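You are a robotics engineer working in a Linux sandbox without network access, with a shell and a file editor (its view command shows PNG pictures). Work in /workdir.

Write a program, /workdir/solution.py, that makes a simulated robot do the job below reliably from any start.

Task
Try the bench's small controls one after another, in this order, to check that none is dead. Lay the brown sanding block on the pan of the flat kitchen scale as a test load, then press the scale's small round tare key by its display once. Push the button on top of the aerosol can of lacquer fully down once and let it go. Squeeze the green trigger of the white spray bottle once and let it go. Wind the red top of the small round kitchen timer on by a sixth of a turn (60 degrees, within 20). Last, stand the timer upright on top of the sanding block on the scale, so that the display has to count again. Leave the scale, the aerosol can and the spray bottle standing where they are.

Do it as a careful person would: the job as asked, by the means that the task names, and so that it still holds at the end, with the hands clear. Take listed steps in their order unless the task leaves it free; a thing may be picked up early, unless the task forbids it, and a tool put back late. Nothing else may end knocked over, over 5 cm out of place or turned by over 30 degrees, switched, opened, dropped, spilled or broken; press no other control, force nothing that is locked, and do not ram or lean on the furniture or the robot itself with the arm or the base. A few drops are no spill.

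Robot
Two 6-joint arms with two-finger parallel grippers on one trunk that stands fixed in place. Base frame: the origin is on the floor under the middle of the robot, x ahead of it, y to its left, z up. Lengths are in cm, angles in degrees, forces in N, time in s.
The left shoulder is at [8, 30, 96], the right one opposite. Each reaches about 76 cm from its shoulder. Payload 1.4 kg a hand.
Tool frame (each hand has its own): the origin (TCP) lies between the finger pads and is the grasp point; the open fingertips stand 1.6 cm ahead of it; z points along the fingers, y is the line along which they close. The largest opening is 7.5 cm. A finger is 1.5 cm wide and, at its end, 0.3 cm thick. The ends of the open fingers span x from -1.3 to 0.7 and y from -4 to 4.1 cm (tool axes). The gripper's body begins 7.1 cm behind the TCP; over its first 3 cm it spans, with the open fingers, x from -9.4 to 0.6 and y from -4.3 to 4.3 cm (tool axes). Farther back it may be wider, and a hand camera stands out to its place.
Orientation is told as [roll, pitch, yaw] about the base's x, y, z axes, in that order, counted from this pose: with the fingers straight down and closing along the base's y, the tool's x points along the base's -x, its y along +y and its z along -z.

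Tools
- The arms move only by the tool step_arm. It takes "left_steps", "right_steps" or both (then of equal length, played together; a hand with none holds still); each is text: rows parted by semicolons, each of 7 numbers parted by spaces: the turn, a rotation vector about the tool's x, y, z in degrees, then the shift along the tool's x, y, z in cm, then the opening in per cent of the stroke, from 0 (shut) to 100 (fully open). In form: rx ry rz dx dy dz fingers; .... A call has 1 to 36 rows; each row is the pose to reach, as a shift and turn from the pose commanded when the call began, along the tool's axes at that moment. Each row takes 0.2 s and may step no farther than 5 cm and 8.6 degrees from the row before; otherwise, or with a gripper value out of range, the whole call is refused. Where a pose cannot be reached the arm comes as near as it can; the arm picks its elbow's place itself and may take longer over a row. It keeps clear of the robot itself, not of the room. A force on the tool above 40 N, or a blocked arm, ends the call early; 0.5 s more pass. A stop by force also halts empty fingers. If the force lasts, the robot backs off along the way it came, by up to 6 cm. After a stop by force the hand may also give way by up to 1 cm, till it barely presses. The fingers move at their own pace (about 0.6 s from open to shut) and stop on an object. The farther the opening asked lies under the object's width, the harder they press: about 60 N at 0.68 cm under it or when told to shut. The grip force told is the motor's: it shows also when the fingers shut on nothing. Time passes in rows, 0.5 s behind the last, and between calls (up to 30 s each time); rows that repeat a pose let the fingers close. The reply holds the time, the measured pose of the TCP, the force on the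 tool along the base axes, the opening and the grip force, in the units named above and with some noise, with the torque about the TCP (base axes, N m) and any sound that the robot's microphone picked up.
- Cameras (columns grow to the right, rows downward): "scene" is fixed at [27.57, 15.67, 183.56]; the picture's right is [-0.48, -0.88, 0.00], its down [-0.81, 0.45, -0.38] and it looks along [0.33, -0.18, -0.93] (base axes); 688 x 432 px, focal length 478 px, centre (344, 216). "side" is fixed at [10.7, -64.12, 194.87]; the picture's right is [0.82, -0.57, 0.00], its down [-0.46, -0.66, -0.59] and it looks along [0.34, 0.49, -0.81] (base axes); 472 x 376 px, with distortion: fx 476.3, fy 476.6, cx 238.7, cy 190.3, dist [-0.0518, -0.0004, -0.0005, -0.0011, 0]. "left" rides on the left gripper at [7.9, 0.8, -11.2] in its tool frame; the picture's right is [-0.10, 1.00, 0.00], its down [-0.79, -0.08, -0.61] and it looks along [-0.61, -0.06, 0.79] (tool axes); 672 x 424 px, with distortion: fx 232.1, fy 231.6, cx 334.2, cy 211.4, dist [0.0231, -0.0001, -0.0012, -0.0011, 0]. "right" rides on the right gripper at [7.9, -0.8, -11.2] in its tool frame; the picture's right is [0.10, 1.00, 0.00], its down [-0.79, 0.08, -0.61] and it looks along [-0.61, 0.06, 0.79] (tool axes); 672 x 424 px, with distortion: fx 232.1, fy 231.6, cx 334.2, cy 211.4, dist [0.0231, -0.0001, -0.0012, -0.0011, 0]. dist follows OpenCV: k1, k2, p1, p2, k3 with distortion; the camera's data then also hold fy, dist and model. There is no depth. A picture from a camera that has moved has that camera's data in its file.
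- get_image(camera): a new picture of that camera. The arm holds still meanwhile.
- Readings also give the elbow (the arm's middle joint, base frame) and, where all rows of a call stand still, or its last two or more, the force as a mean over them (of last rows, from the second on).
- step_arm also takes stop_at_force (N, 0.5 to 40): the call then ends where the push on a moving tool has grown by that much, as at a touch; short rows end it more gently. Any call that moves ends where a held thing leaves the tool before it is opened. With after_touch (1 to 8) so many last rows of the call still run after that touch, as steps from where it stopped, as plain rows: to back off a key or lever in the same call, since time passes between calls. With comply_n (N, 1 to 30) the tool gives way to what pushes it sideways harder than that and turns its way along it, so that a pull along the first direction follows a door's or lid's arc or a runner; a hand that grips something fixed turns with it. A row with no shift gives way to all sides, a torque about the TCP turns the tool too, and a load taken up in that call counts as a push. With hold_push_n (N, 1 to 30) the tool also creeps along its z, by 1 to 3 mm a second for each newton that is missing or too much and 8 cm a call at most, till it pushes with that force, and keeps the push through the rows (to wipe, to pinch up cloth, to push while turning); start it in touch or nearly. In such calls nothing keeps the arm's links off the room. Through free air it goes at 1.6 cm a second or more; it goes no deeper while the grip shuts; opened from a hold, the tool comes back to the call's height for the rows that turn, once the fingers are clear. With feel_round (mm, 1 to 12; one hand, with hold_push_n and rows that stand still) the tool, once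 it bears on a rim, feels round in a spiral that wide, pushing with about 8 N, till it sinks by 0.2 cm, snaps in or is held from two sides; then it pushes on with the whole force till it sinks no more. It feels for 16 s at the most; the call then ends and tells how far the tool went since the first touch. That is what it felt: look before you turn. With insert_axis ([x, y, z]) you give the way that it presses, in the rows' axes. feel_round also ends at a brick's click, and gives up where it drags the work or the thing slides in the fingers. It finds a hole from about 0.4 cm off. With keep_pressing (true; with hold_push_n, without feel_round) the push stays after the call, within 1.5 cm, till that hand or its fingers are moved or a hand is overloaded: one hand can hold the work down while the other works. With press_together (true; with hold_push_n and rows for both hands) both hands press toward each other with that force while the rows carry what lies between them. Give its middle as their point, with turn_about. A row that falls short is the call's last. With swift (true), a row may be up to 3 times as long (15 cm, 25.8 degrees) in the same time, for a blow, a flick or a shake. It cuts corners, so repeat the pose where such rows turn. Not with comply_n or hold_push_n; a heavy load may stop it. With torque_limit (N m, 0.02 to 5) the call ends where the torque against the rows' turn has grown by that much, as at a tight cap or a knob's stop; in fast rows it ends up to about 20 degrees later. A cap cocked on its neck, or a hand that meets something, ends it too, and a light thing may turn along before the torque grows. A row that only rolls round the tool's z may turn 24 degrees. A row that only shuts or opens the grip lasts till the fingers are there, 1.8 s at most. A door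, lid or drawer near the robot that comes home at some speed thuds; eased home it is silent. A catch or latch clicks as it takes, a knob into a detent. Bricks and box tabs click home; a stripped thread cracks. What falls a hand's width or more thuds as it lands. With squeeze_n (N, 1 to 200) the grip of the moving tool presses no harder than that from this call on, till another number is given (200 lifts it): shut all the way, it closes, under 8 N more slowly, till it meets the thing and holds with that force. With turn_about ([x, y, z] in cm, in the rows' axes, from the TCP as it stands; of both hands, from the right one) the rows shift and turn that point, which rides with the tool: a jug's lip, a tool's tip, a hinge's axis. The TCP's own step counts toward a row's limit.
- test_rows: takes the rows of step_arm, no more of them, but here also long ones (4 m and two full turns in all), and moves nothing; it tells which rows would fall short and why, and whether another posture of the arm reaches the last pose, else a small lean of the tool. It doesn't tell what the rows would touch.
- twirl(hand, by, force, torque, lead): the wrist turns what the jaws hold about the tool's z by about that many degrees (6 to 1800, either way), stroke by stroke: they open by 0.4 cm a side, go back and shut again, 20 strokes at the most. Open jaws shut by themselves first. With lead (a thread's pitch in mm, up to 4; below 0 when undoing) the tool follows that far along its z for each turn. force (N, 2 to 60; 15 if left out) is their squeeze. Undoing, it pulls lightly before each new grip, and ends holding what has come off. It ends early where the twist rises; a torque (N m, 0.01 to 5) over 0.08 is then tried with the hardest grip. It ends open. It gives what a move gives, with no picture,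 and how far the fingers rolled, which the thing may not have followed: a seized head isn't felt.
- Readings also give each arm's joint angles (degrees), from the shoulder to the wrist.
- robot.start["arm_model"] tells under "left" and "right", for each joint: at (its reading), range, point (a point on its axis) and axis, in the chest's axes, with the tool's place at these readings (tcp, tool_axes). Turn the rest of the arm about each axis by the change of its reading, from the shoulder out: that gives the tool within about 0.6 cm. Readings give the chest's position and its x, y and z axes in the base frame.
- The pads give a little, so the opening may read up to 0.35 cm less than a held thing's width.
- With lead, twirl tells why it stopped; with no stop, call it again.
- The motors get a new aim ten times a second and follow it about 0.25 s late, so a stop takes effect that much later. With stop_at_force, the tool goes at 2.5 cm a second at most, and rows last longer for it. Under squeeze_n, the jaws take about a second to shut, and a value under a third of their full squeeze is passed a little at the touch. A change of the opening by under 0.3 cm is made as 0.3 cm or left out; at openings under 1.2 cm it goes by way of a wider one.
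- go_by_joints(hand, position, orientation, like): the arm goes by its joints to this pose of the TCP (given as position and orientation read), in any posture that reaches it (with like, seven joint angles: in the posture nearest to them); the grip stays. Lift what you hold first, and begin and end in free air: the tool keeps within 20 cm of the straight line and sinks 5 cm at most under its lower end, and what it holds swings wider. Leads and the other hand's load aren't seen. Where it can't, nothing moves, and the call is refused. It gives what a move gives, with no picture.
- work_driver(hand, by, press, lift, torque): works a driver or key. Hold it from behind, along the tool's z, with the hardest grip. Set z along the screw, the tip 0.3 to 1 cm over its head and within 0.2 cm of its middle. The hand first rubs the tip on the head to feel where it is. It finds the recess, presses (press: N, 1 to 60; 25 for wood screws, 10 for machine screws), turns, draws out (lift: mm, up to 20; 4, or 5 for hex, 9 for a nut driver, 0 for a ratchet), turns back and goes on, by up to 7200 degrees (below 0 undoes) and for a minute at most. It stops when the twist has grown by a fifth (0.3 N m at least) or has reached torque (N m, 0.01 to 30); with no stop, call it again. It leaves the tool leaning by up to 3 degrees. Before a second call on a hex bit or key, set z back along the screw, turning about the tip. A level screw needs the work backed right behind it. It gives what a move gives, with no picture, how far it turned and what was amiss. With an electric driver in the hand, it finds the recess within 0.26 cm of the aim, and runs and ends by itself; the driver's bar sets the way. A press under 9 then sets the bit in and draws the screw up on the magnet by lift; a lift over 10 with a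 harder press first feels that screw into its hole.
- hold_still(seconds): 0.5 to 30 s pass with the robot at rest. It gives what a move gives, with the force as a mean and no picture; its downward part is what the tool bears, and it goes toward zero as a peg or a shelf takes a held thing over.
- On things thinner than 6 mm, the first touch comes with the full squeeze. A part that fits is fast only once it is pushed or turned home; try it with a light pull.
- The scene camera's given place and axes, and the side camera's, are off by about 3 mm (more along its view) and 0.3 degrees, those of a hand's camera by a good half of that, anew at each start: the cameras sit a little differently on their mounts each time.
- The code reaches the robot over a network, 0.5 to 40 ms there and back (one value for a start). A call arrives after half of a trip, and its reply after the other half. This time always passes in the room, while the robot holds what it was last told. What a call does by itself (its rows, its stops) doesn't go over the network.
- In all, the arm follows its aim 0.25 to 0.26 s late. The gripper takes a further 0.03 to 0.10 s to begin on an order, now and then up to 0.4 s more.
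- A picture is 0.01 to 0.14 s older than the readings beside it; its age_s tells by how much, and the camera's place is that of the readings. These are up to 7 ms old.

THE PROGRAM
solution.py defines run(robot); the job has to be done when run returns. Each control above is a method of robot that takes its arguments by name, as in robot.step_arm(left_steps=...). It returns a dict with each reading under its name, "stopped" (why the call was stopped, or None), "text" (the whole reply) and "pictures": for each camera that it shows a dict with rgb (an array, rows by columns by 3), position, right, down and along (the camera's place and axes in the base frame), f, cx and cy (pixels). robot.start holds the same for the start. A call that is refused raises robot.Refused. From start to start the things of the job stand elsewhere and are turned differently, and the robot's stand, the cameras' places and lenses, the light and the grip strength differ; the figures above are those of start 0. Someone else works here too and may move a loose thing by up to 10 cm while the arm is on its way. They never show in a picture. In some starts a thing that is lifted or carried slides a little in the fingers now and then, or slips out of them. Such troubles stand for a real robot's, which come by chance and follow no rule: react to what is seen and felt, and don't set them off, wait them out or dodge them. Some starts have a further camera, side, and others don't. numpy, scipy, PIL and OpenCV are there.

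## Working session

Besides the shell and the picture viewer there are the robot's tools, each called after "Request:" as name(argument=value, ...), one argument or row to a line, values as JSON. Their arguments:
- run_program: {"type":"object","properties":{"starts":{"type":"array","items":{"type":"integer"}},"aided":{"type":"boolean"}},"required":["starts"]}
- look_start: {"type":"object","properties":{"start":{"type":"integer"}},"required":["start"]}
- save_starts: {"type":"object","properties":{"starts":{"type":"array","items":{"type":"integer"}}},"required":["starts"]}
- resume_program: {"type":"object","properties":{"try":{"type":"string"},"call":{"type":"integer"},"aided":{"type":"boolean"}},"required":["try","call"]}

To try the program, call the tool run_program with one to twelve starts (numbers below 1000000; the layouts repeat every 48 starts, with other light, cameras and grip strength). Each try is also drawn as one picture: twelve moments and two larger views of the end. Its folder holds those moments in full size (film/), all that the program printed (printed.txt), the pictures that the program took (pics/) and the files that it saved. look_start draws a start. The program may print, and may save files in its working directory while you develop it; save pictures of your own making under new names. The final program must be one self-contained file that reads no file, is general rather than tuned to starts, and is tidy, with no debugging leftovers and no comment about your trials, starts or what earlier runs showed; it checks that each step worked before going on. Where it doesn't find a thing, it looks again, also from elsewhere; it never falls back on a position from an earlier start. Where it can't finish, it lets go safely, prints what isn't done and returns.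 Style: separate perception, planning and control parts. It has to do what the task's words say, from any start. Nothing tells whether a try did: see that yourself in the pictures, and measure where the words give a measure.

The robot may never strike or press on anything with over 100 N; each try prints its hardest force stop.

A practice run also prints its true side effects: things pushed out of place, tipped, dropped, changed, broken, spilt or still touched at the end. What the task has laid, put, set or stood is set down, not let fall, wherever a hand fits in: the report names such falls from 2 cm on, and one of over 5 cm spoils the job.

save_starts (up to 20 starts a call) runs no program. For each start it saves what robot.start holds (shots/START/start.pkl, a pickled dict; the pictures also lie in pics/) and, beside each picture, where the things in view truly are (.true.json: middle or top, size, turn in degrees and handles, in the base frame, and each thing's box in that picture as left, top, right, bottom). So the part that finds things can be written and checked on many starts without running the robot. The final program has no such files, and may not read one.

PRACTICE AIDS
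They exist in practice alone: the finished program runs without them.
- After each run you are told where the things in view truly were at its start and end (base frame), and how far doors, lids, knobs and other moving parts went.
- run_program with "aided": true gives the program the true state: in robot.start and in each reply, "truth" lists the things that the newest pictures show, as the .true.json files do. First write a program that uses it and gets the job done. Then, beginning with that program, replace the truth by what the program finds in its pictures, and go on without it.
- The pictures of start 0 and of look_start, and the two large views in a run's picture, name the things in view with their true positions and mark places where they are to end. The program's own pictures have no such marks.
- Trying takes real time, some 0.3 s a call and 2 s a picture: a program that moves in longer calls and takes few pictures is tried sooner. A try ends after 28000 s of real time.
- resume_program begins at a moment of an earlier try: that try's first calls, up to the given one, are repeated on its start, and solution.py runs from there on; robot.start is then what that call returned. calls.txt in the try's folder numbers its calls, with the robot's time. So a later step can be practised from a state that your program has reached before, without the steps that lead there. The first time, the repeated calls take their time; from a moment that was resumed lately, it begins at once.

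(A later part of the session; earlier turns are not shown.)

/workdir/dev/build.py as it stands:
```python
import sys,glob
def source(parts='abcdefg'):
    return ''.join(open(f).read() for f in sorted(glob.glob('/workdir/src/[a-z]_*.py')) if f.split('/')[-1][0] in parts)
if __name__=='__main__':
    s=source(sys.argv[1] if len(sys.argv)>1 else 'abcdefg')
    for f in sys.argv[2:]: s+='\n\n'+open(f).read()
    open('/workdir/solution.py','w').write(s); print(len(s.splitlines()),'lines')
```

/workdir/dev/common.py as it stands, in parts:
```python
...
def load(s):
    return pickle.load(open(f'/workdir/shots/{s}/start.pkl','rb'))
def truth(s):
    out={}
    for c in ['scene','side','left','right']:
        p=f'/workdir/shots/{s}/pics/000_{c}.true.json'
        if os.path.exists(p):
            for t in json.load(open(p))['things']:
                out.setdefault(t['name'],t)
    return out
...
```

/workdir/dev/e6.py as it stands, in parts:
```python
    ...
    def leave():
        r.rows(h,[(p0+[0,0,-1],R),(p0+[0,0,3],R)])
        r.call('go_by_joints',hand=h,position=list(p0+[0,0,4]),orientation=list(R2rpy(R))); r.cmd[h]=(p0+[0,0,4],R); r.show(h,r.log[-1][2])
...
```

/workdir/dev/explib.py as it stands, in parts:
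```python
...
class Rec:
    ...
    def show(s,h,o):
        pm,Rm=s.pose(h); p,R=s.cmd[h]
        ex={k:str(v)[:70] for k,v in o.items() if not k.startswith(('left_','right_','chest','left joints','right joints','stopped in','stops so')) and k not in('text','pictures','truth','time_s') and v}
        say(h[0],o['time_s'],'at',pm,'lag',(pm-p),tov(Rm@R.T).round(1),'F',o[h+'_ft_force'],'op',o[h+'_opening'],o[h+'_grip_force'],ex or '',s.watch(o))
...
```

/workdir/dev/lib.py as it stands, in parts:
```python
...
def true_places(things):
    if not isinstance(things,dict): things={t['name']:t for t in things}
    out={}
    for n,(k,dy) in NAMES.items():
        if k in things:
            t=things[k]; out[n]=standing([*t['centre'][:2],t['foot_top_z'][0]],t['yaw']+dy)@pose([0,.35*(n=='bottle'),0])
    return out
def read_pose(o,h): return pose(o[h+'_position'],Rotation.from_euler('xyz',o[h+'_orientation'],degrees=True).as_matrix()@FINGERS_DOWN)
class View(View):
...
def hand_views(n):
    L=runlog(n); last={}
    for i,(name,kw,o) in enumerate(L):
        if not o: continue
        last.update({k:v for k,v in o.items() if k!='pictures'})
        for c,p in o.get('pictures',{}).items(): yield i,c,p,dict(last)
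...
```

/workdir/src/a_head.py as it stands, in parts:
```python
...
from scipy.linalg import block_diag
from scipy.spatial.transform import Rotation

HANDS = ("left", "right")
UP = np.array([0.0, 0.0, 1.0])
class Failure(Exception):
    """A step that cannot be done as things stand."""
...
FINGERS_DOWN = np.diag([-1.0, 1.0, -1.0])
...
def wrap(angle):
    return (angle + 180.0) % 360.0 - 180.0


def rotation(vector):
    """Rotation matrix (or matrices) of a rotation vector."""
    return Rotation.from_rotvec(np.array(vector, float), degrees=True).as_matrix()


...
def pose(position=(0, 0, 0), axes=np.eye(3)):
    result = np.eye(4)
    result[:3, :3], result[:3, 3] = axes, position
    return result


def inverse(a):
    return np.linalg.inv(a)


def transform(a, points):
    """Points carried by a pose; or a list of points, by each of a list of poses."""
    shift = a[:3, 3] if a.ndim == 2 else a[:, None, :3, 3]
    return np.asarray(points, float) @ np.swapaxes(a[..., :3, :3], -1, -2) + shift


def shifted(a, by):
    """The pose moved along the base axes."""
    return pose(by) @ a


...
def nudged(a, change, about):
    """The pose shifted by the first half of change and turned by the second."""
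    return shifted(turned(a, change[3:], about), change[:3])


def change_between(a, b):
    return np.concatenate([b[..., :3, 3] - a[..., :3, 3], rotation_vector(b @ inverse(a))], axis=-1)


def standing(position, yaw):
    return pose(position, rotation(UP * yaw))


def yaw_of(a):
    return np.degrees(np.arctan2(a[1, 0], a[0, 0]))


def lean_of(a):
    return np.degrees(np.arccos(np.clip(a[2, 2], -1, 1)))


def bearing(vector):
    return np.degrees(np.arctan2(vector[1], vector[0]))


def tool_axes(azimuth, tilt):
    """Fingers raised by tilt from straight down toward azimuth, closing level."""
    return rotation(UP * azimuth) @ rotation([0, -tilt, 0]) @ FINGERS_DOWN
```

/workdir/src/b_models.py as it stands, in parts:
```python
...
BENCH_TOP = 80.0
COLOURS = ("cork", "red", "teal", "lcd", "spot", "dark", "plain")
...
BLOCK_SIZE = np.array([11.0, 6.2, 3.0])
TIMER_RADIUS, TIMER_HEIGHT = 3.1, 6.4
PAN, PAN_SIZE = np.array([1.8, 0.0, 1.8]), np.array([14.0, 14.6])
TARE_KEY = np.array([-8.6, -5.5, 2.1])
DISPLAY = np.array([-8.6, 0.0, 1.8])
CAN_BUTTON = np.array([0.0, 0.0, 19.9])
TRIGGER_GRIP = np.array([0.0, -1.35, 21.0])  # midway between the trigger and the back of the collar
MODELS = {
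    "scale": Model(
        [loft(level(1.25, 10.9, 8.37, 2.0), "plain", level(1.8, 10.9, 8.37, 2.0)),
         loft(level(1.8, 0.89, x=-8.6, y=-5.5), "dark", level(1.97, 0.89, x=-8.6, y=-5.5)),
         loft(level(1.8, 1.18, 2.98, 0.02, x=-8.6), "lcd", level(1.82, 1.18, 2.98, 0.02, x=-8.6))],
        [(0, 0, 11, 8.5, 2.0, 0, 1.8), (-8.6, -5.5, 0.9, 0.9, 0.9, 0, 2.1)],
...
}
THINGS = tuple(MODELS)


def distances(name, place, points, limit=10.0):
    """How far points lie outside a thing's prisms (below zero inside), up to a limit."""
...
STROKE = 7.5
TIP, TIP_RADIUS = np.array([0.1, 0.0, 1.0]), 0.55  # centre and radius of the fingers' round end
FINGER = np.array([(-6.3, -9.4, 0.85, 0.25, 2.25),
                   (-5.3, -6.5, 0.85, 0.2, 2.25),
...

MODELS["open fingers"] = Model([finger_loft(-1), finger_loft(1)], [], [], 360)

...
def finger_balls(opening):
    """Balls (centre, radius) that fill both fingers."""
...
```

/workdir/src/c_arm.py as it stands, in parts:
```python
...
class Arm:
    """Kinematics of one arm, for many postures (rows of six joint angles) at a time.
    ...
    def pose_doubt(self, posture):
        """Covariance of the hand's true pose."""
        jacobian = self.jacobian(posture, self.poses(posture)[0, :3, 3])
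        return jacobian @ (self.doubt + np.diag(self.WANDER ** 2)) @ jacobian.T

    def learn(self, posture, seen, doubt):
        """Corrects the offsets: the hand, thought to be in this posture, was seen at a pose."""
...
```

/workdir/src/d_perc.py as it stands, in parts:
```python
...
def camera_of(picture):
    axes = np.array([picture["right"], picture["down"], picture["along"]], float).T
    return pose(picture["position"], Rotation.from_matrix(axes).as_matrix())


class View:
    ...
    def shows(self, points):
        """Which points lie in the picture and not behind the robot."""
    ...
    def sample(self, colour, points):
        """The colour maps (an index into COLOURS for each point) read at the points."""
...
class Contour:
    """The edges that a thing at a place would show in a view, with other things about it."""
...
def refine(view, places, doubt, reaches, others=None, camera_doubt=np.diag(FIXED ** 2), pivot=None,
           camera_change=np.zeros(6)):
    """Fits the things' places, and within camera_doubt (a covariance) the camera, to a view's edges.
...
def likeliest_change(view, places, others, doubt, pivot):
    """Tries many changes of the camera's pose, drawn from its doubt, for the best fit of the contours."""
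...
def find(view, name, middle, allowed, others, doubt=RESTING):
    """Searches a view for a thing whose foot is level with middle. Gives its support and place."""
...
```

View /workdir/out/z.png

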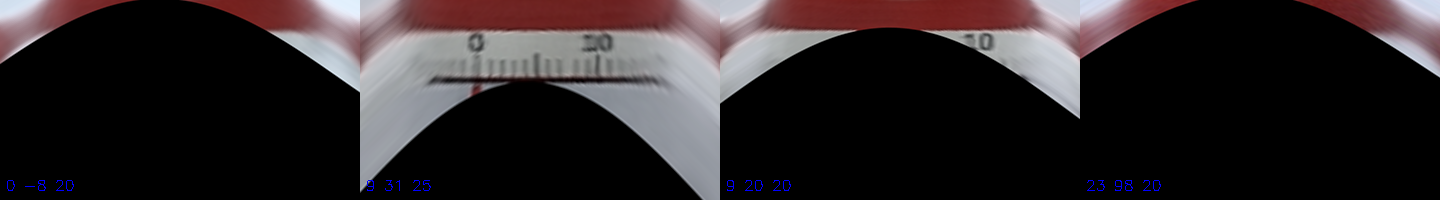

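```bash
cd /workdir; 
cat > src/e_eyes.py <<'E'
def dial_reading(view, place):
    """How far the timer's dial is wound past a numeral (0 to 60); None if its pointer is out of sight."""
    angles = bearing(transform(inverse(place), view.eye)) + np.arange(-60.0, 61.0)

    def band(colour, low, high):
        ring = TIMER_RADIUS * np.c_[np.cos(np.radians(angles)), np.sin(np.radians(angles)), 0 * angles]
        points = transform(place, ring + np.linspace(low, high, 7)[:, None, None] * UP)
        return np.mean(view.sample(COLOURS.index(colour), points) * view.shows(points), axis=0)

    pointer = gaussian_filter1d(band("red", 2.3, 3.0), 1.5)
    at = np.argmax(pointer)
    if pointer[at] < 0.15 or abs(at - 60) > 50:
        return None
    ink = band("dark", 4.45, 4.9)
    ink = gaussian_filter1d(ink - minimum_filter1d(ink, 21), 4) * np.cos(np.radians(np.arange(-60, 61)))
    return float(at - np.argmax(ink[:60] + ink[60:120])) % 60


def surface_under(points, places):
    """The height at which a thing would rest at these points."""
    heights = np.full(len(points), BENCH_TOP)
    for name in ("scale", "block"):
        if name in places:
            place = places[name]
            inside = distances(name, place, points * [1, 1, 0] + UP * (place[2, 3] + 1)) < 0
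            heights[inside] = np.maximum(heights[inside], place[2, 3] + MODELS[name].prisms[0][6])
    return heights


def evidence(views, name, place, others):
    """How far views speak for (above zero) or against a thing at a place, and the place fitted to them."""
    total = 0.0
    for view in views:
        fitted = refine(view, {name: place}, RESTING, (5, 3), others)[0][name]
        contour = Contour(view, name, fitted, others)
        support = contour.support()
        total += support - 0.35 * min(1, 3 * contour.share_seen)
        place = fitted if support > SURE else place
    return total, place


class Eyes:
    """Keeps the places of the things, and the arms' offsets, in step with what the cameras show."""

    def __init__(self, robot, hands):
        self.robot, self.hands = robot, hands
        self.places = {}
        self.fixed = [camera for camera in ("scene", "side") if camera in robot.start["pictures"]]
        self.mounts = {name: self.find_mount(name) for name in HANDS}

    def find_mount(self, name):
        """The camera's pose on a hand, from how it sees the open fingers."""
        picture, tool = self.robot.start["pictures"][name], read_pose(self.robot.start, name)
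        view = View(picture, camera_of(picture))
        refine(view, {"open fingers": tool}, FIXED, (10, 6, 4, 3, 3), camera_doubt=np.eye(6) * 0.17 ** 2)
        return inverse(tool) @ view.camera

    def view(self, camera):
        """A new view, its camera and the things that it bears out fitted to each other."""
        picture = self.robot.get_image(camera=camera)["pictures"][camera]
        balls = np.concatenate([hand.balls() for hand in self.hands.values()])
        hand = self.hands.get(camera)
        if hand is None:
            view = View(picture, camera_of(picture), balls)
            self.register(view, np.diag([0.4, 0.4, 0.6, 0.3, 0.3, 0.3]) ** 2, view.eye)
            return view
        view = View(picture, hand.pose @ self.mounts[camera], balls)
        if hand.load:
            self.fit_load(view, hand)
        doubt = self.register(view, hand.arm.pose_doubt(hand.posture), hand.pose[:3, 3])
        if doubt is not None:
            hand.arm.learn(hand.posture, view.camera @ inverse(self.mounts[camera]), doubt)
        return view

    def occluders(self):
        return {**self.places, **{hand.load.name: hand.pose @ hand.load.place
                                  for hand in self.hands.values() if hand.load}}

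    def register(self, view, doubt, pivot):
        """Fits a view to the known things. Gives the doubt that remains, or None if none is borne out."""
        start, others = view.camera, self.occluders()
        chosen = {name: place for name, place in self.places.items()
                  if Contour(view, name, place, others).share_seen > 0.2}
        while chosen:
            change = likeliest_change(view, chosen, others, doubt, pivot)
            fitted, remaining = refine(view, chosen, RESTING, (8, 5, 3, 3), others, doubt, pivot, change)
            support = {name: Contour(view, name, place, others).support() for name, place in fitted.items()}
            worst = min(support, key=support.get)
            if support[worst] > LOST and max(support.values()) > SURE:
                for name in fitted:
                    if support[name] > SURE:
                        self.put(name, fitted[name])
                return remaining
            del chosen[worst]
            view.camera = start
        return None

    def put(self, name, place):
        """Notes a place; a thing that is about upright is taken to rest flat on what lies under it."""
        if lean_of(place) < 4:
            under = {other: at for other, at in self.places.items() if name in CARRIED.get(other, ())}
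            place = standing([*place[:2, 3], surface_under(place[None, :3, 3], under)[0]], yaw_of(place))
        self.places[name] = place

    def fit_load(self, view, hand):
        """Finds how the held thing now sits in the fingers."""
        name, expected = hand.load.name, hand.pose @ hand.load.place
        fits = [refine(view, {name: expected}, doubt, reaches)[0][name]
                for doubt, reaches in ((LOOSE / 3, (6, 4, 3)), (LOOSE, (24, 16, 10, 6, 4, 3)))]
        supports = [Contour(view, name, place).support() for place in fits]
        best = int(supports[1] > supports[0] + 0.05)
        if supports[best] > LOST:
            hand.load.place = inverse(hand.pose) @ fits[best]

    def search(self, name, views):
        """Looks for a thing all over the views, and notes the place that they bear out best."""
        others = {other: place for other, place in self.occluders().items() if other != name}
        under = {other: at for other, at in self.places.items() if name in CARRIED.get(other, ())}
        guesses = [self.places[name]] if name in self.places else []
        middle = guesses[0][:3, 3] if guesses else np.array([55.0, 0.0, BENCH_TOP])
        heights = {BENCH_TOP, *surface_under(np.array([at[:3, 3] for at in under.values()]).reshape(-1, 3), under)}
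        for view, height in itertools.product(views, heights):
            def allowed(points):
                return within_reach(points) & (np.abs(surface_under(points, under) - height) < 0.1)
            guesses.append(find(view, name, np.r_[middle[:2], height], allowed, others)[1])
        weighed = [evidence(views, name, guess, others) for guess in guesses if guess is not None]
        weight, place = max(weighed, key=lambda pair: pair[0], default=(0, None))
        if weight > 0.15:
            self.put(name, place)
        return weight > 0.15

    def survey(self, cameras):
        """Looks through these cameras for every thing that they do not clearly show where it was."""
        views, unsure = [], THINGS
        for camera in cameras:
            views.append(self.view(camera))
            if not self.places or camera == cameras[-1]:
                unsure = [name for name in THINGS if name not in self.places
                          or evidence(views, name, self.places[name], self.places)[0] < 0.6]
                unsure = [name for name in unsure if not self.search(name, views)]
        return unsure

    def look(self, hand, name):
        """Gives a view from a hand if it shows the thing, and no other thing has moved."""
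        view, others = self.view(hand.name), self.occluders()
        contours = {other: Contour(view, other, place, others) for other, place in self.places.items()}
        missing = [other for other, contour in contours.items() if contour.support() < (
            LOST if other == name else 0.3 * (contour.share_seen > 0.5))]
        if not missing:
            return view
        before, views = dict(self.places), [view, *map(self.view, self.fixed)]
        for other in missing:
            self.search(other, views)
        if any(travel(before[other], self.places[other]) > 1.5 for other in missing):
            return None
        if name in missing:
            hand.arm.doubt *= 4
            return None
        return view


E
cat > src/f_plan.py <<'E'
# =============================================================================
# Planning
# =============================================================================

PARKS = {"left": pose((30, 40, 110), tool_axes(-35, 45)), "right": pose((30, -40, 110), tool_axes(35, 45))}
PLATFORM_FRONT, PLATFORM_TOP = 16.0, 89.0
CARRY_HEIGHT = 2.0


@dataclass
class Load:
    name: str
    place: np.ndarray  # in the tool frame


@dataclass
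class Approach:
    """How a hand comes to a thing: its opening, and its poses in the thing's frame."""
    hand: str
    opening: float
    standoff: np.ndarray
    work: np.ndarray
    rating: float


def travel(a, b):
    """How far it is between two poses, with a turn counted by the way of a point 20 cm out."""
    change = change_between(a, b)
    return np.hypot(np.linalg.norm(change[..., :3], axis=-1),
                    20 * np.radians(np.linalg.norm(change[..., 3:], axis=-1)))


def between(a, b, fractions):
    """Poses on the straight way from a to b."""
    changes = np.outer(fractions, change_between(a, b))
    poses = np.tile(a, (len(changes), 1, 1))
    poses[:, :3, 3] += changes[:, :3]
    poses[:, :3, :3] = rotation(changes[:, 3:]) @ a[:3, :3]
    return poses


def backed(tool, back=4.0, up=3.0):
    """The pose drawn back along the fingers and raised."""
    return pose(UP * up) @ tool @ pose(-UP * back)


def clearance(arm, postures, opening, places, load=None, target=None):
    """For each posture, the least room left round the arm and its load.

    At work on a target, the fingers may touch that, and need less room than the rest of the arm.
    """
    def room(points, names):
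        gaps = np.minimum(points[..., 2] - BENCH_TOP,
                          np.maximum(points[..., 0] - PLATFORM_FRONT, points[..., 2] - PLATFORM_TOP))
        for name in names:
            gaps = np.minimum(gaps, distances(name, places[name], points, 8.0))
        return gaps

    centres, radii = arm.balls(postures, opening)
    first = len(radii) - len(finger_balls(0))
    limbs = room(centres[:, :first], places) - radii[:first]
    fingers = room(centres[:, first:], set(places) - {target}) - radii[first:]
    gaps = [limbs, fingers * (2.5 if target else 1.0)]
    if load:
        foot = MODELS[load.name].edges[::7, :3] * [1, 1, 0]
        gaps.append(1.5 * room(transform(arm.poses(postures) @ load.place, foot), places))
    return np.concatenate(gaps, axis=1).min(1)


def rate(arm, poses, opening, places, target):
    """Rates sets of poses (the last axis before the poses' own) by the slack and the room that they leave."""
    shape = poses.shape[:-2]
    postures = arm.postures(poses).reshape(-1, shape[-1], 6)
    slack = arm.slack(postures.reshape(-1, 6)).reshape(-1, shape[-1]).min(1)
    room = np.zeros(len(slack))
    if np.any(slack > 3):
        room[slack > 3] = clearance(arm, postures[slack > 3].reshape(-1, 6), opening, places,
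                                    target=target).reshape(-1, shape[-1]).min(1)
    return np.where(room > 0.6, slack.clip(0, 10) / 10 + room.clip(0, 2.5) / 1.25, -np.inf).reshape(shape[:-1])


def waypoints(start, goal, load):
    """Poses that a way may lead through; with a load they keep it upright."""
    random = np.random.default_rng(0)
    if load:
        line = between(start, goal, np.linspace(0, 1, 7))
        low, high = sorted([start[2, 3], goal[2, 3]])
        near = [shifted(p, UP * (z - p[2, 3])) for p in line for z in (low, high, high + 2, high + 4, high + 7)]
        spread, up = np.array([6, 6, 0, 0, 0, 20]), 9
    else:
        near = [backed(p, back, up) for p in (start, goal) for back in (0, 5, 10) for up in (0, 3, 7, 13, 20)]
        spread, up = np.array([9, 9, 2, 5, 15, 15]), 22
    line = between(start, goal, random.uniform(0, 1, 120))
    return near + [nudged(p, spread * random.standard_normal(6) + np.r_[UP * random.uniform(0, up), 0, 0, 0],
                          p[:3, 3]) for p in line]


def route(arm, start, goal, opening, places, load=None):
    """Poses that lead in straight lines from start to goal, with as much room as is to be had."""
    nodes = np.array([start, goal, *waypoints(start, goal, load)])
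    least_slack = min(2.0, *(arm.slack(arm.postures(nodes[:2])) - 0.5))
    if least_slack < -1:
        raise Failure("the pose is out of reach")
    nodes = nodes[arm.slack(arm.postures(nodes)) > least_slack]
    end_room = clearance(arm, arm.postures(nodes[:2]), opening, places, load)

    def spare(poses, margin):
        """Room beyond the margin, which shrinks toward ends that have less."""
        postures = arm.postures(poses)
        if arm.slack(postures).min() <= least_slack:
            return np.array([-1.0])
        eased = [room - 0.15 + 0.15 * travel(end, poses) for room, end in zip(end_room, nodes)]
        return clearance(arm, postures, opening, places, load) - np.minimum(np.minimum(*eased), margin)

    lengths = np.array([travel(node, nodes) for node in nodes]) + 3.0
    if load:
        heights = nodes[:, 2, 3] - nodes[:2, 2, 3].min()
        lengths *= 1 + 0.1 * (heights + heights[:, None])
    for margin in (2.5, 1.3, 0.6):
        free = spare(nodes, margin) > 0
        costs, checked = np.where(free & free[:, None], lengths, np.inf), set()
        for _ in range(150):
            ahead = dijkstra(costs, indices=1, return_predecessors=True)[1]
            if ahead[0] < 0:
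                break
            way = [0]
            while way[-1] != 1:
                way.append(ahead[way[-1]])
            for a, b in set(zip(way, way[1:])) - checked:
                fractions = np.linspace(0, 1, int(travel(nodes[a], nodes[b]) / 1.2) + 3)
                if spare(between(nodes[a], nodes[b], fractions), margin).min() < 0:
                    costs[a, b] = costs[b, a] = np.inf
                    break
                checked.add((a, b))
            else:
                return list(nodes[way[1:]])
    raise Failure("there is no free way")


def best_approach(arms, places, name, opening, options):
    """The best of options (standoff and work pose in the thing's frame, and a cost) for either hand."""
    poses, costs = np.array([option[:2] for option in options]), np.array([option[2] for option in options])
    poses = np.stack([poses[:, 0], [between(a, b, [0.5])[0] for a, b in poses], poses[:, 1]], axis=1)
    ratings = {hand: rate(arm, places[name] @ poses, opening, places, name) - costs for hand, arm in arms.items()}
    hand = max(ratings, key=lambda hand: ratings[hand].max())
    best = np.argmax(ratings[hand])
    if not np.isfinite(ratings[hand][best]):
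        raise Failure(f"no hand can get at the {name}")
    return Approach(hand, opening, poses[best, 0], poses[best, 2], ratings[hand][best])


def plan_key(arms, places):
    """The tip of the shut fingers, steep on the tare key."""
    options = []
    for azimuth, tilt in itertools.product(range(-180, 180, 10), range(10, 50, 5)):
        axes = tool_axes(azimuth, tilt)
        work = pose(TARE_KEY + TIP_RADIUS * UP - axes @ TIP, axes)
        options.append((backed(work), work, abs(tilt - 25) / 50 + abs(azimuth) / 300))
    return best_approach(arms, places, "scale", 0.0, options)


def plan_button(arms, places):
    """The shut fingers laid flat on the can's button, where they cannot slide off."""
    options = []
    for azimuth, tilt in itertools.product(range(-180, 180, 5), (87, 82)):
        axes = tool_axes(azimuth, tilt)
        work = pose(CAN_BUTTON - axes @ FINGER_EDGE, axes)
        options.append((backed(work, 5.0, 2.0), work, (87 - tilt) / 20))
    return best_approach(arms, places, "can", 0.0, options)


def plan_trigger(arms, places):
    """The fingers from the side round the bottle's collar and its trigger."""
    options = []
    for side, skew, tilt in itertools.product((0, 180), (0, -4, 4, -8, 8), (85, 75, 65)):
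        axes = tool_axes(side + skew, tilt)
        work = pose(TRIGGER_GRIP - 0.4 * axes[:, 2], axes)
        options.append((backed(work, 7.0, 0.0), work, abs(skew) / 10 + (85 - tilt) / 40))
    return best_approach(arms, places, "bottle", STROKE, options)


def grip_pose(tilt, tip_height, back=0.0):
    """The hand round a thing, in its frame: pointing along its x, with the fingertips at a height."""
    axes = tool_axes(0, tilt)
    return pose((-back, 0, tip_height + TIP_RADIUS - (axes @ TIP)[2]), axes)


def grips_of(name):
    """The grips by which a thing can be carried, and their costs."""
    heights, backs = {"block": ((0.8, 1.9), (0, 1.5, 3)), "timer": ((2.0, 3.0, 4.0), (0,))}[name]
    options = list(itertools.product(range(5, 70, 5), heights, backs))
    return (np.array([grip_pose(*option) for option in options]),
            np.array([abs(tilt - 25) / 100 + 0.35 * (height - heights[0]) + 0.15 * back
                      for tilt, height, back in options]))


def alike(name, place, step=10):
    """The places that a thing's symmetry makes the same as this one."""
    return np.array([place @ standing((0, 0, 0), yaw) for yaw in range(0, 360, MODELS[name].symmetry or step)])


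def rate_grips(arms, places, name, spots, height=CARRY_HEIGHT):
    """Ratings by hand, spot and grip, for picking a thing up from the spots or setting it down there."""
    work = spots[:, None] @ grips_of(name)[0]
    poses = np.stack([backed(work), backed(work, 2.0, 1.5), work, pose(UP * height) @ work], axis=2)
    return np.array([rate(arm, poses, STROKE, places, name) for arm in arms.values()])


def best_leg(name, sources, source_ratings, goals, goal_ratings):
    """The best rating of carrying a thing in one grip, and the hand, source, goal and grip that give it."""
    turn = np.abs(wrap(np.array([[yaw_of(goal) - yaw_of(source) for goal in goals] for source in sources])))
    a, b = source_ratings[:, :, None], goal_ratings[:, None]
    total = 0.7 * np.minimum(a, b) + 0.15 * (a + b) - turn[..., None] / 300 - grips_of(name)[1]
    return total.max(), np.unravel_index(np.argmax(total), total.shape)


def free_spots(places, name):
    """Points near a thing where it could stand: on bench that is known to be there, as things stand on it."""
    corners = [transform(place, MODELS[other].edges[:, :3])[:, :2] for other, place in places.items()]
    hull = cv2.convexHull(np.concatenate(corners).astype(np.float32))
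    steps = sorted(itertools.product(np.arange(-21, 22, 3.0), repeat=2), key=lambda step: np.hypot(*step))
    points = places[name][:2, 3] + steps
    return [np.r_[point, BENCH_TOP] for point in points if cv2.pointPolygonTest(hull, tuple(point), True) > 2]


def stands_free(places, name, place):
    foot = transform(place, MODELS[name].edges[:, :3] * [1, 1, 0] + UP)
    return all(distances(other, at, foot).min() > 1.5 for other, at in places.items() if other != name)


def plan_leg(arms, places, name, goals):
    """The approach that picks a thing up to set it on one of the goals, and that goal."""
    sources = alike(name, places[name])
    others = {other: place for other, place in places.items() if other != name}
    rating, (hand, source, goal, grip) = best_leg(name, sources, rate_grips(arms, places, name, sources),
                                                  goals, rate_grips(arms, others, name, goals))
    frame = inverse(places[name]) @ sources[source]
    work = sources[source] @ grips_of(name)[0][grip]
    approach = Approach(list(arms)[hand], STROKE, inverse(places[name]) @ backed(work),
                        inverse(places[name]) @ work, rating)
    return approach, goals[goal] @ inverse(frame)


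def plan_stopover(arms, places, name, goals):
    """A place on the bench from which a thing can be carried to the goals, and the rating by that way."""
    others = {other: place for other, place in places.items() if other != name}
    sources = alike(name, places[name])
    source_ratings, goal_ratings = rate_grips(arms, places, name, sources), rate_grips(arms, others, name, goals)
    spots = [standing(point, yaw) for point in free_spots(places, name)
             for yaw in range(0, max(MODELS[name].symmetry, 1), 15)]
    best = (-np.inf, None)
    for spot in [spot for spot in spots if stands_free(places, name, spot)][:60]:
        turns = alike(name, spot)
        ratings = rate_grips(arms, others, name, turns)
        rating = min(best_leg(name, sources, source_ratings, turns, ratings)[0],
                     best_leg(name, turns, ratings, goals, goal_ratings)[0])
        if rating > best[0] + 0.1:
            best = rating, turns
    return best


def plan_winding(arms, places, wanted=60):
    """The approach to the timer's dial that leaves most room for a clockwise turn, and that turn."""
    step, tilts = 5, np.arange(15, 70, 5)
    turns = alike("timer", places["timer"], step)
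    work = turns[:, None] @ np.array([grip_pose(tilt, DIAL_GRIP_HEIGHT) for tilt in tilts])
    poses = np.stack([backed(work), backed(work, 2.0, 1.5), work], axis=2)
    options = []
    for hand, arm in arms.items():
        ratings = worst = rate(arm, poses, STROKE, places, "timer") - np.abs(tilts - 35) / 60
        for count in range(1, wanted // step + 1):
            worst = np.minimum(worst, np.roll(ratings, count, axis=0))
            index = np.unravel_index(np.argmax(worst), worst.shape)
            options.append((worst[index] - 15 / (count * step), hand, index, count * step))
    rating, hand, index, turn = max(options, key=lambda option: option[0])
    standoff, _, grip = inverse(places["timer"]) @ poses[index]
    return Approach(hand, STROKE, standoff, grip, rating), turn


E
python3 - <<'E'
h=open('/workdir/src/a_head.py').read()
h=h.replace('from scipy.spatial.transform','from scipy.ndimage import gaussian_filter1d, minimum_filter1d\nfrom scipy.sparse.csgraph import dijkstra\nfrom scipy.spatial.transform')
h=h.replace('def tool_axes(','''def read_pose(readings, hand):
    turn = Rotation.from_euler("xyz", readings[f"{hand}_orientation"], degrees=True)
    return pose(readings[f"{hand}_position"], turn.as_matrix() @ FINGERS_DOWN)


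def tool_axes(''')
p=open('/workdir/src/f_plan.py').read()
a=p.index('def travel('); b=p.index('def backed(')
h=h.replace('def standing(',p[a:b]+'def standing('); p=p[:a]+p[b:]
open('/workdir/src/f_plan.py','w').write(p)
open('/workdir/src/a_head.py','w').write(h)
m=open('/workdir/src/b_models.py').read()
m=m.replace('TIMER_RADIUS, TIMER_HEIGHT = 3.1, 6.4\n','TIMER_RADIUS, TIMER_HEIGHT = 3.1, 6.4\nDIAL_GRIP_HEIGHT = 4.0  # fingertips down to here hold the dial and miss the body\n')
m=m.replace('THINGS = tuple(MODELS)\n','''THINGS = tuple(MODELS)
CARRIED = {"scale": ("block", "timer"), "block": ("timer",)}  # what may rest on a thing
''')
m=m.replace("FINGER = np.array","FINGER_EDGE = np.array([0.85, 0.0, -0.5])         # a point on their straight front edge\nFINGER = np.array")
open('/workdir/src/b_models.py','w').write(m)
e=open('/workdir/src/e_eyes.py').read()
e=e.replace('def surface_under(','''def within_reach(points):
    """Which points lie on the part of the bench that the job's things can be on."""
    from_shoulder = np.hypot(points[:, 0] - 8, np.abs(points[:, 1]) - 30)
    return (from_shoulder < 78) & (points[:, 0] > 28)


def surface_under(''')
open('/workdir/src/e_eyes.py','w').write(e)
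l=open('/workdir/dev/lib.py').read()
import re
l=re.sub(r'def read_pose.*\n','',l)
open('/workdir/dev/lib.py','w').write(l)
b=open('/workdir/dev/build.py').read().replace('abcdefg','abcdefgh'); open('/workdir/dev/build.py','w').write(b)
E
cat > dev/t4.py <<'E'
from lib import *
import time
from multiprocessing import Pool
def desc(a,place):
    W=place@a.work; z=W[:3,2]; return '%s r%.1f az%d t%d'%(a.hand[0],a.rating,bearing(-W[:3,0]+z),np.degrees(np.arccos(-z[2])).round())
def one(s):
    st=load(s); arms={h:Arm(st,h) for h in HANDS}; P=true_places(truth(s)); t=time.time(); out=[str(s)]
    goals=alike('timer',P['scale']@pose(PAN))
    a,g=plan_leg(arms,P,'block',goals); out.append('B(%d,%d,%d) '%(*P['block'][:2,3],yaw_of(P['block']))+desc(a,P['block'])+' off%.1f>%d'%(abs(a.work[0,3]),yaw_of(g)))
    if a.rating<2:
        r,sp=plan_stopover(arms,P,'block',goals); out.append('stop %.1f'%r+('' if sp is None else '(%d,%d,%d)'%(*sp[0][:2,3],yaw_of(sp[0]))))
    P['block']=g
    for f,n in((plan_key,'scale'),(plan_button,'can'),(plan_trigger,'bottle')):
        try: out.append(n[0]+' '+desc(f(arms,P),P[n]))
        except Failure as e: out.append(str(e))
    a,turn=plan_winding(arms,P); out.append('W '+desc(a,P['timer'])+' %d'%turn)
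    a,g=plan_leg(arms,P,'timer',alike('timer',P['block']@pose(UP*3))); out.append('T '+desc(a,P['timer'])+' z%.1f'%a.work[2,3])
    return ' | '.join(out)+' %.0fs'%(time.time()-t)
if __name__=='__main__':
    st=load(0)
    for h in HANDS: A=Arm(st,h); print(A.postures(PARKS[h]),A.slack(A.postures(PARKS[h])))
    for r in Pool(2).imap(one,range(48)): print(r)
E
export OMP_NUM_THREADS=1 OPENBLAS_NUM_THREADS=1; python3 dev/t4.py
```

```text
[[-41.49  -9.24  89.62  86.47  46.57 -71.23]] [1.53]
[[-41.44  -9.27  89.65  86.44  46.57 -71.18]] [1.56]
0 | B(57,15,18) l r2.3 az18 t45 off0.0>-10 | s r r3.0 az0 t25 | c r r3.0 az-45 t87 | b r r3.0 az0 t85 | W l r2.5 az1 t40 40 | T l r2.5 az-34 t45 z3.3 0s
1 | B(44,20,-6) l r2.6 az-6 t30 off0.0>-10 | s l r3.0 az0 t25 | c l r3.0 az-50 t87 | b r r3.0 az0 t85 | W l r2.4 az19 t55 50 | T l r2.4 az-6 t50 z3.3 1s
2 | B(40,20,0) l r2.6 az0 t25 off0.0>0 | s l r3.0 az0 t25 | c l r3.0 az-75 t87 | b l r3.0 az0 t85 | W l r2.7 az-23 t35 50 | T l r3.0 az-58 t25 z3.5 1s
3 | B(46,10,173) r r2.5 az-7 t40 off0.0>170 | s r r3.0 az0 t25 | c r r3.0 az-50 t87 | b r r3.0 az0 t85 | W l r2.4 az20 t45 35 | T l r2.6 az-40 t40 z3.4 1s
4 | B(56,8,-173) r r2.4 az6 t50 off0.0>-170 | s r r3.0 az0 t25 | c r r3.0 az-50 t87 | b r r3.0 az0 t85 | W l r2.2 az-28 t50 30 | T l r2.4 az-38 t50 z3.3 0s
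5 | B(48,9,-89) r r2.4 az90 t40 off0.0>-110 | s r r3.0 az0 t25 | c r r3.0 az-50 t87 | b r r3.0 az0 t85 | W l r2.4 az-26 t40 30 | T l r2.6 az-26 t40 z3.4 0s
6 | B(48,10,-15) l r2.5 az-15 t40 off0.0>-19 | s r r3.0 az0 t25 | c r r3.0 az-50 t87 | b r r3.0 az0 t85 | W l r2.3 az16 t30 60 | T l r2.6 az-43 t40 z3.4 1s
7 | B(53,19,-89) l r1.6 az-89 t30 off3.0>-30 | stop 2.2(53,19,0) | s l r3.0 az0 t25 | c r r3.0 az-34 t87 | b r r3.0 az0 t85 | W l r2.2 az19 t50 30 | T l r2.5 az-6 t45 z3.3 1s
8 | B(48,19,-89) l r1.9 az-89 t25 off3.0>-59 | stop 2.4(54,22,45) | s l r3.0 az0 t25 | c l r3.0 az-50 t87 | b r r3.0 az0 t85 | W l r2.5 az2 t40 40 | T l r2.9 az-22 t35 z3.4 2s
9 | B(49,16,-7) l r2.4 az-7 t45 off0.0>-10 | s r r3.0 az0 t25 | c r r3.0 az-45 t87 | b r r3.0 az0 t85 | W l r2.2 az-14 t55 30 | T l r2.5 az-14 t45 z3.3 0s
10 | B(43,14,-10) l r2.5 az-11 t35 off0.0>-10 | s l r3.0 az0 t25 | c r r3.0 az-45 t87 | b r r3.0 az0 t85 | W l r2.7 az7 t35 50 | T l r2.8 az-21 t35 z3.4 0s
11 | B(46,8,168) r r2.5 az-12 t40 off0.0>170 | s r r3.0 az0 t25 | c r r3.0 az-50 t87 | b r r3.0 az0 t85 | W l r2.8 az-12 t35 60 | T l r2.6 az-36 t40 z3.4 1s
12 | B(48,19,-89) l r1.9 az-89 t25 off3.0>-59 | stop 2.4(54,22,45) | s l r3.0 az0 t25 | c l r3.0 az-50 t87 | b r r3.0 az0 t85 | W l r2.4 az40 t35 25 | T l r2.9 az-29 t30 z3.5 2s
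13 | B(45,10,-172) r r2.5 az7 t30 off0.0>-170 | s r r3.0 az0 t25 | c r r3.0 az-45 t87 | b r r3.0 az0 t85 | W l r2.8 az-4 t35 60 | T l r2.9 az-64 t35 z3.4 1s
14 | B(43,14,-89) r r2.5 az90 t35 off0.0>-100 | s l r3.0 az0 t25 | c l r3.0 az-59 t87 | b r r3.0 az0 t85 | W l r2.7 az53 t35 45 | T l r2.9 az-62 t30 z3.5 1s
15 | B(46,20,176) l r2.6 az-4 t25 off0.0>-180 | s l r3.0 az0 t25 | c l r3.0 az-75 t87 | b l r3.0 az0 t85 | W l r2.7 az5 t35 60 | T l r3.0 az-34 t25 z3.5 1s
16 | B(38,10,19) r r2.6 az19 t25 off0.0>19 | s r r3.0 az0 t25 | c r r3.0 az-45 t87 | b r r3.0 az0 t85 | W l r2.6 az-28 t35 40 | T l r2.9 az-39 t35 z3.4 1s
17 | B(50,16,-174) l r2.4 az6 t45 off0.0>170 | s r r3.0 az0 t25 | c r r3.0 az-45 t87 | b r r3.0 az0 t85 | W l r2.4 az-2 t45 35 | T l r2.6 az-32 t45 z3.3 0s
18 | B(48,14,-89) r r2.1 az90 t45 off0.0>-100 | s l r3.0 az0 t25 | c r r3.0 az-45 t87 | b r r3.0 az0 t85 | W l r2.5 az-22 t35 30 | T l r2.9 az-31 t35 z3.4 1s
19 | B(48,14,-89) r r2.1 az90 t45 off0.0>-100 | s l r3.0 az0 t25 | c r r3.0 az-45 t87 | b r r3.0 az0 t85 | W l r2.5 az14 t50 60 | T l r2.5 az-5 t45 z3.3 0s
20 | B(48,15,176) l r2.5 az-4 t35 off0.0>170 | s l r3.0 az0 t25 | c r r3.0 az-45 t87 | b r r3.0 az0 t85 | W l r2.6 az33 t35 40 | T l r2.8 az-56 t35 z3.4 1s
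21 | B(43,14,-89) r r2.5 az90 t35 off0.0>-100 | s l r3.0 az0 t25 | c l r3.0 az-59 t87 | b r r3.0 az4 t85 | W l r2.7 az-5 t35 55 | T l r2.9 az-60 t30 z3.5 1s
22 | B(48,9,8) r r2.5 az8 t40 off0.0>9 | s r r3.0 az0 t25 | c r r3.0 az-50 t87 | b r r3.0 az0 t85 | W l r2.4 az-12 t50 40 | T l r2.4 az-27 t50 z3.3 0s
23 | B(50,15,-177) l r2.4 az2 t45 off0.0>170 | s r r3.0 az0 t25 | c r r3.0 az-45 t87 | b r r3.0 az0 t85 | W l r1.7 az-29 t60 20 | T l r2.5 az-29 t50 z3.3 0s
24 | B(53,16,-13) l r2.4 az-12 t45 off0.0>-10 | s r r3.0 az0 t25 | c r r3.0 az-45 t87 | b r r3.0 az0 t85 | W l r2.5 az-5 t40 35 | T l r2.6 az-31 t45 z3.3 0s
25 | B(53,20,18) l r2.5 az17 t30 off0.0>0 | s l r3.0 az0 t25 | c l r3.0 az-50 t87 | b r r3.0 az0 t85 | W l r2.8 az-1 t35 60 | T l r2.9 az-31 t30 z3.5 1s
26 | B(55,19,168) l r2.5 az-12 t40 off0.0>170 | s l r3.0 az0 t25 | c r r3.0 az-34 t87 | b r r3.0 az0 t85 | W l r2.7 az18 t35 50 | T l r2.7 az-27 t40 z3.4 0s
27 | B(48,20,-13) l r2.5 az-13 t40 off0.0>-10 | s l r3.0 az0 t25 | c r r3.0 az-34 t87 | b r r3.0 az0 t85 | W l r2.1 az18 t55 30 | T l r2.4 az-5 t50 z3.3 0s
28 | B(48,11,-13) l r2.3 az-13 t50 off0.0>-20 | s r r3.0 az0 t25 | c r r3.0 az-50 t87 | b r r3.0 az0 t85 | W l r2.8 az40 t35 60 | T l r2.3 az-74 t55 z4.2 0s
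29 | B(48,9,-89) r r2.4 az90 t40 off0.0>-110 | s r r3.0 az0 t25 | c r r3.0 az-50 t87 | b r r3.0 az0 t85 | W l r2.6 az9 t45 55 | T l r2.6 az-15 t40 z3.4 0s
30 | B(45,9,-2) l r2.5 az-2 t35 off0.0>0 | s r r3.0 az0 t25 | c r r3.0 az-45 t87 | b r r3.0 az0 t85 | W l r2.5 az9 t50 60 | T l r2.5 az-36 t45 z3.3 1s
31 | B(43,14,18) r r2.5 az18 t35 off0.0>19 | s l r3.0 az0 t25 | c r r3.0 az-45 t87 | b r r3.0 az0 t85 | W l r2.5 az-3 t40 40 | T l r2.9 az-28 t35 z3.4 0s
32 | B(50,14,6) l r2.5 az6 t35 off0.0>-10 | s l r3.0 az0 t25 | c r r3.0 az-45 t87 | b r r3.0 az0 t85 | W l r2.6 az28 t45 60 | T l r2.7 az3 t40 z3.4 0s
33 | B(48,14,-89) r r2.2 az90 t45 off0.0>-100 | s l r3.0 az0 t25 | c r r3.0 az-45 t87 | b r r3.0 az0 t85 | W l r2.5 az19 t25 55 | T l r2.8 az-41 t35 z3.4 1s
34 | B(51,15,-8) l r2.4 az-8 t45 off0.0>-10 | s r r3.0 az0 t25 | c r r3.0 az-45 t87 | b r r3.0 az0 t85 | W l r1.5 az-21 t60 20 | T l r2.3 az-26 t55 z4.2 0s
35 | B(43,9,-89) r r2.6 az90 t25 off0.0>-100 | s r r3.0 az0 t25 | c r r3.0 az-45 t87 | b r r3.0 az0 t85 | W l r2.6 az7 t45 55 | T l r2.6 az-22 t40 z3.4 1s
36 | B(48,9,-89) r r2.4 az90 t40 off0.0>-110 | s r r3.0 az0 t25 | c r r3.0 az-50 t87 | b r r3.0 az0 t85 | W l r2.8 az-16 t35 60 | T l r2.6 az-56 t40 z3.4 1s
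37 | B(50,10,160) l r2.4 az-20 t50 off0.0>160 | s r r3.0 az0 t25 | c r r3.0 az-50 t87 | b r r3.0 az0 t85 | W l r2.2 az40 t50 30 | T l r2.4 az-40 t50 z3.3 0s
38 | B(55,13,172) l r2.4 az-7 t45 off0.0>170 | s r r3.0 az0 t25 | c r r3.0 az-45 t87 | b r r3.0 az0 t85 | W l r2.2 az36 t55 30 | T l r2.5 az-48 t50 z3.3 0s
39 | B(41,9,17) r r2.6 az17 t25 off0.0>19 | s r r3.0 az0 t25 | c r r3.0 az-45 t87 | b r r3.0 az0 t85 | W l r2.6 az10 t45 60 | T l r2.7 az-29 t40 z3.4 1s
40 | B(38,20,-1) l r2.6 az0 t25 off0.0>0 | s l r3.0 az0 t25 | c l r3.0 az-75 t87 | b l r3.0 az0 t85 | W l r2.8 az42 t35 60 | T l r3.0 az-13 t25 z3.5 1s
41 | B(43,20,-10) l r2.6 az-11 t25 off0.0>-10 | s l r3.0 az0 t25 | c l r3.0 az-75 t87 | b l r3.0 az0 t85 | W l r2.8 az-6 t35 60 | T l r3.0 az-51 t25 z3.5 1s
42 | B(48,9,-89) r r2.4 az90 t40 off0.0>-110 | s r r3.0 az0 t25 | c r r3.0 az-50 t87 | b r r3.0 az0 t85 | W l r2.2 az12 t60 55 | T l r2.3 az-18 t55 z4.2 0s
43 | B(39,14,10) l r2.6 az11 t30 off0.0>9 | s l r3.0 az0 t25 | c l r3.0 az-59 t87 | b r r3.0 az0 t85 | W l r2.7 az-9 t35 45 | T l r2.9 az-48 t30 z3.5 1s
44 | B(43,14,-89) r r2.5 az90 t35 off0.0>-100 | s l r3.0 az0 t25 | c l r3.0 az-59 t87 | b r r3.0 az0 t85 | W l r2.7 az-5 t35 55 | T l r2.9 az-50 t30 z3.5 1s
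45 | B(48,9,-89) r r2.4 az90 t40 off0.0>-110 | s r r3.0 az0 t25 | c r r3.0 az-50 t87 | b r r3.0 az0 t85 | W l r2.3 az2 t55 40 | T l r2.3 az-27 t55 z4.2 0s
46 | B(50,20,-1) l r2.6 az0 t30 off0.0>0 | s l r3.0 az0 t25 | c l r3.0 az-50 t87 | b r r3.0 az0 t85 | W l r2.6 az22 t40 45 | T l r2.7 az-18 t40 z3.4 0s
47 | B(48,9,-89) r r2.4 az90 t40 off0.0>-110 | s r r3.0 az0 t25 | c r r3.0 az-50 t87 | b r r3.0 az0 t85 | W l r2.4 az18 t55 60 | T l r2.5 az-26 t50 z3.3 0s
```

```bash
cd /workdir; export OMP_NUM_THREADS=1 OPENBLAS_NUM_THREADS=1; cat > /tmp/q.py <<'E'
import sys; sys.path.insert(0,'/workdir/dev')
from lib import *
st=load(0); A=Arm(st,'left')
for p in [(30,36,105),(32,36,108),(32,34,105),(30,32,105),(28,34,103)]:
  for az,t in [(-15,45),(-25,45),(-25,55),(-20,50)]:
    q=A.postures(pose(p,tool_axes(az,t))); print(p,az,t,q.round(),A.slack(q).round())
print(np.array([load(s)['pictures']['scene']['position'] for s in range(0,60,4)]).round())
print(np.array([load(s)['pictures']['side']['position'] for s in range(0,60,4) if 'side' in load(s)['pictures']]).round())
print(np.array([load(s)['chest position'] for s in range(0,60,12)]).round(1))
E
python3 /tmp/q.py
```

```text
(30, 36, 105) -15 45 [[-28. -29. 117.  56.  61. -33.]] [32.]
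(30, 36, 105) -25 45 [[-31. -25. 114.  62.  54. -46.]] [26.]
(30, 36, 105) -25 55 [[-37. -30. 121.  55.  43. -48.]] [33.]
(30, 36, 105) -20 50 [[-33. -30. 120.  55.  53. -40.]] [33.]
(32, 36, 108) -15 45 [[-25. -24. 108.  59.  63. -31.]] [29.]
(32, 36, 108) -25 45 [[-28. -20. 104.  65.  56. -43.]] [23.]
(32, 36, 108) -25 55 [[-34. -25. 113.  56.  45. -44.]] [32.]
(32, 36, 108) -20 50 [[-29. -25. 111.  57.  54. -37.]] [31.]
(32, 34, 105) -15 45 [[-19. -28. 117.  51.  66. -26.]] [37.]
(32, 34, 105) -25 45 [[-23. -24. 114.  56.  58. -38.]] [32.]
(32, 34, 105) -25 55 [[-29. -30. 123.  47.  49. -38.]] [41.]
(32, 34, 105) -20 50 [[-24. -30. 120.  49.  58. -32.]] [39.]
(30, 32, 105) -15 45 [[-15. -34. 120.  53.  69. -22.]] [35.]
(30, 32, 105) -25 45 [[-19. -30. 118.  57.  60. -35.]] [31.]
(30, 32, 105) -25 55 [[-26. -37. 126.  49.  51. -35.]] [39.]
(30, 32, 105) -20 50 [[-20. -36. 123.  50.  60. -28.]] [38.]
(28, 34, 103) -15 45 [[-25. -37. 125.  54.  63. -30.]] [34.]
(28, 34, 103) -25 45 [[-28. -33. 123.  59.  55. -44.]] [29.]
(28, 34, 103) -25 55 [[-36. -38. 129.  54.  44. -46.]] [34.]
(28, 34, 103) -20 50 [[-30. -38. 128.  53.  54. -38.]] [35.]
[[ 28.  16. 184.]
 [ 56. -13. 184.]
 [ 21.  18. 185.]
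 [ 23. -12. 183.]
 [ 17.  -5. 182.]
 [ 21.  12. 179.]
 [ 15.  -8. 217.]
 [ 33. -12. 184.]
 [ 16.   4. 180.]
 [ 23.   5. 181.]
 [ 18.   4. 182.]
 [  8.  -1. 185.]
 [ 25.   8. 184.]
 [ 29. -11. 182.]
 [ 28.  -6. 187.]]
[[ 11. -64. 195.]
 [122.  -9. 195.]
 [112. -35. 145.]
 [111.   1. 155.]
 [114.  -3. 192.]
 [110.  27. 141.]
 [101.  11. 168.]
 [120.  27. 190.]
 [ 84. -49. 162.]
 [118.   9. 192.]
 [105. -14. 144.]
 [ 83. -58. 160.]
 [115. -27. 151.]
 [139. -22. 177.]
 [107.  13. 165.]]
[[-0. -0. 96.]
 [ 0. -0. 96.]
 [ 0. -0. 96.]
 [-0. -0. 96.]
 [-0. -0. 96.]]
```

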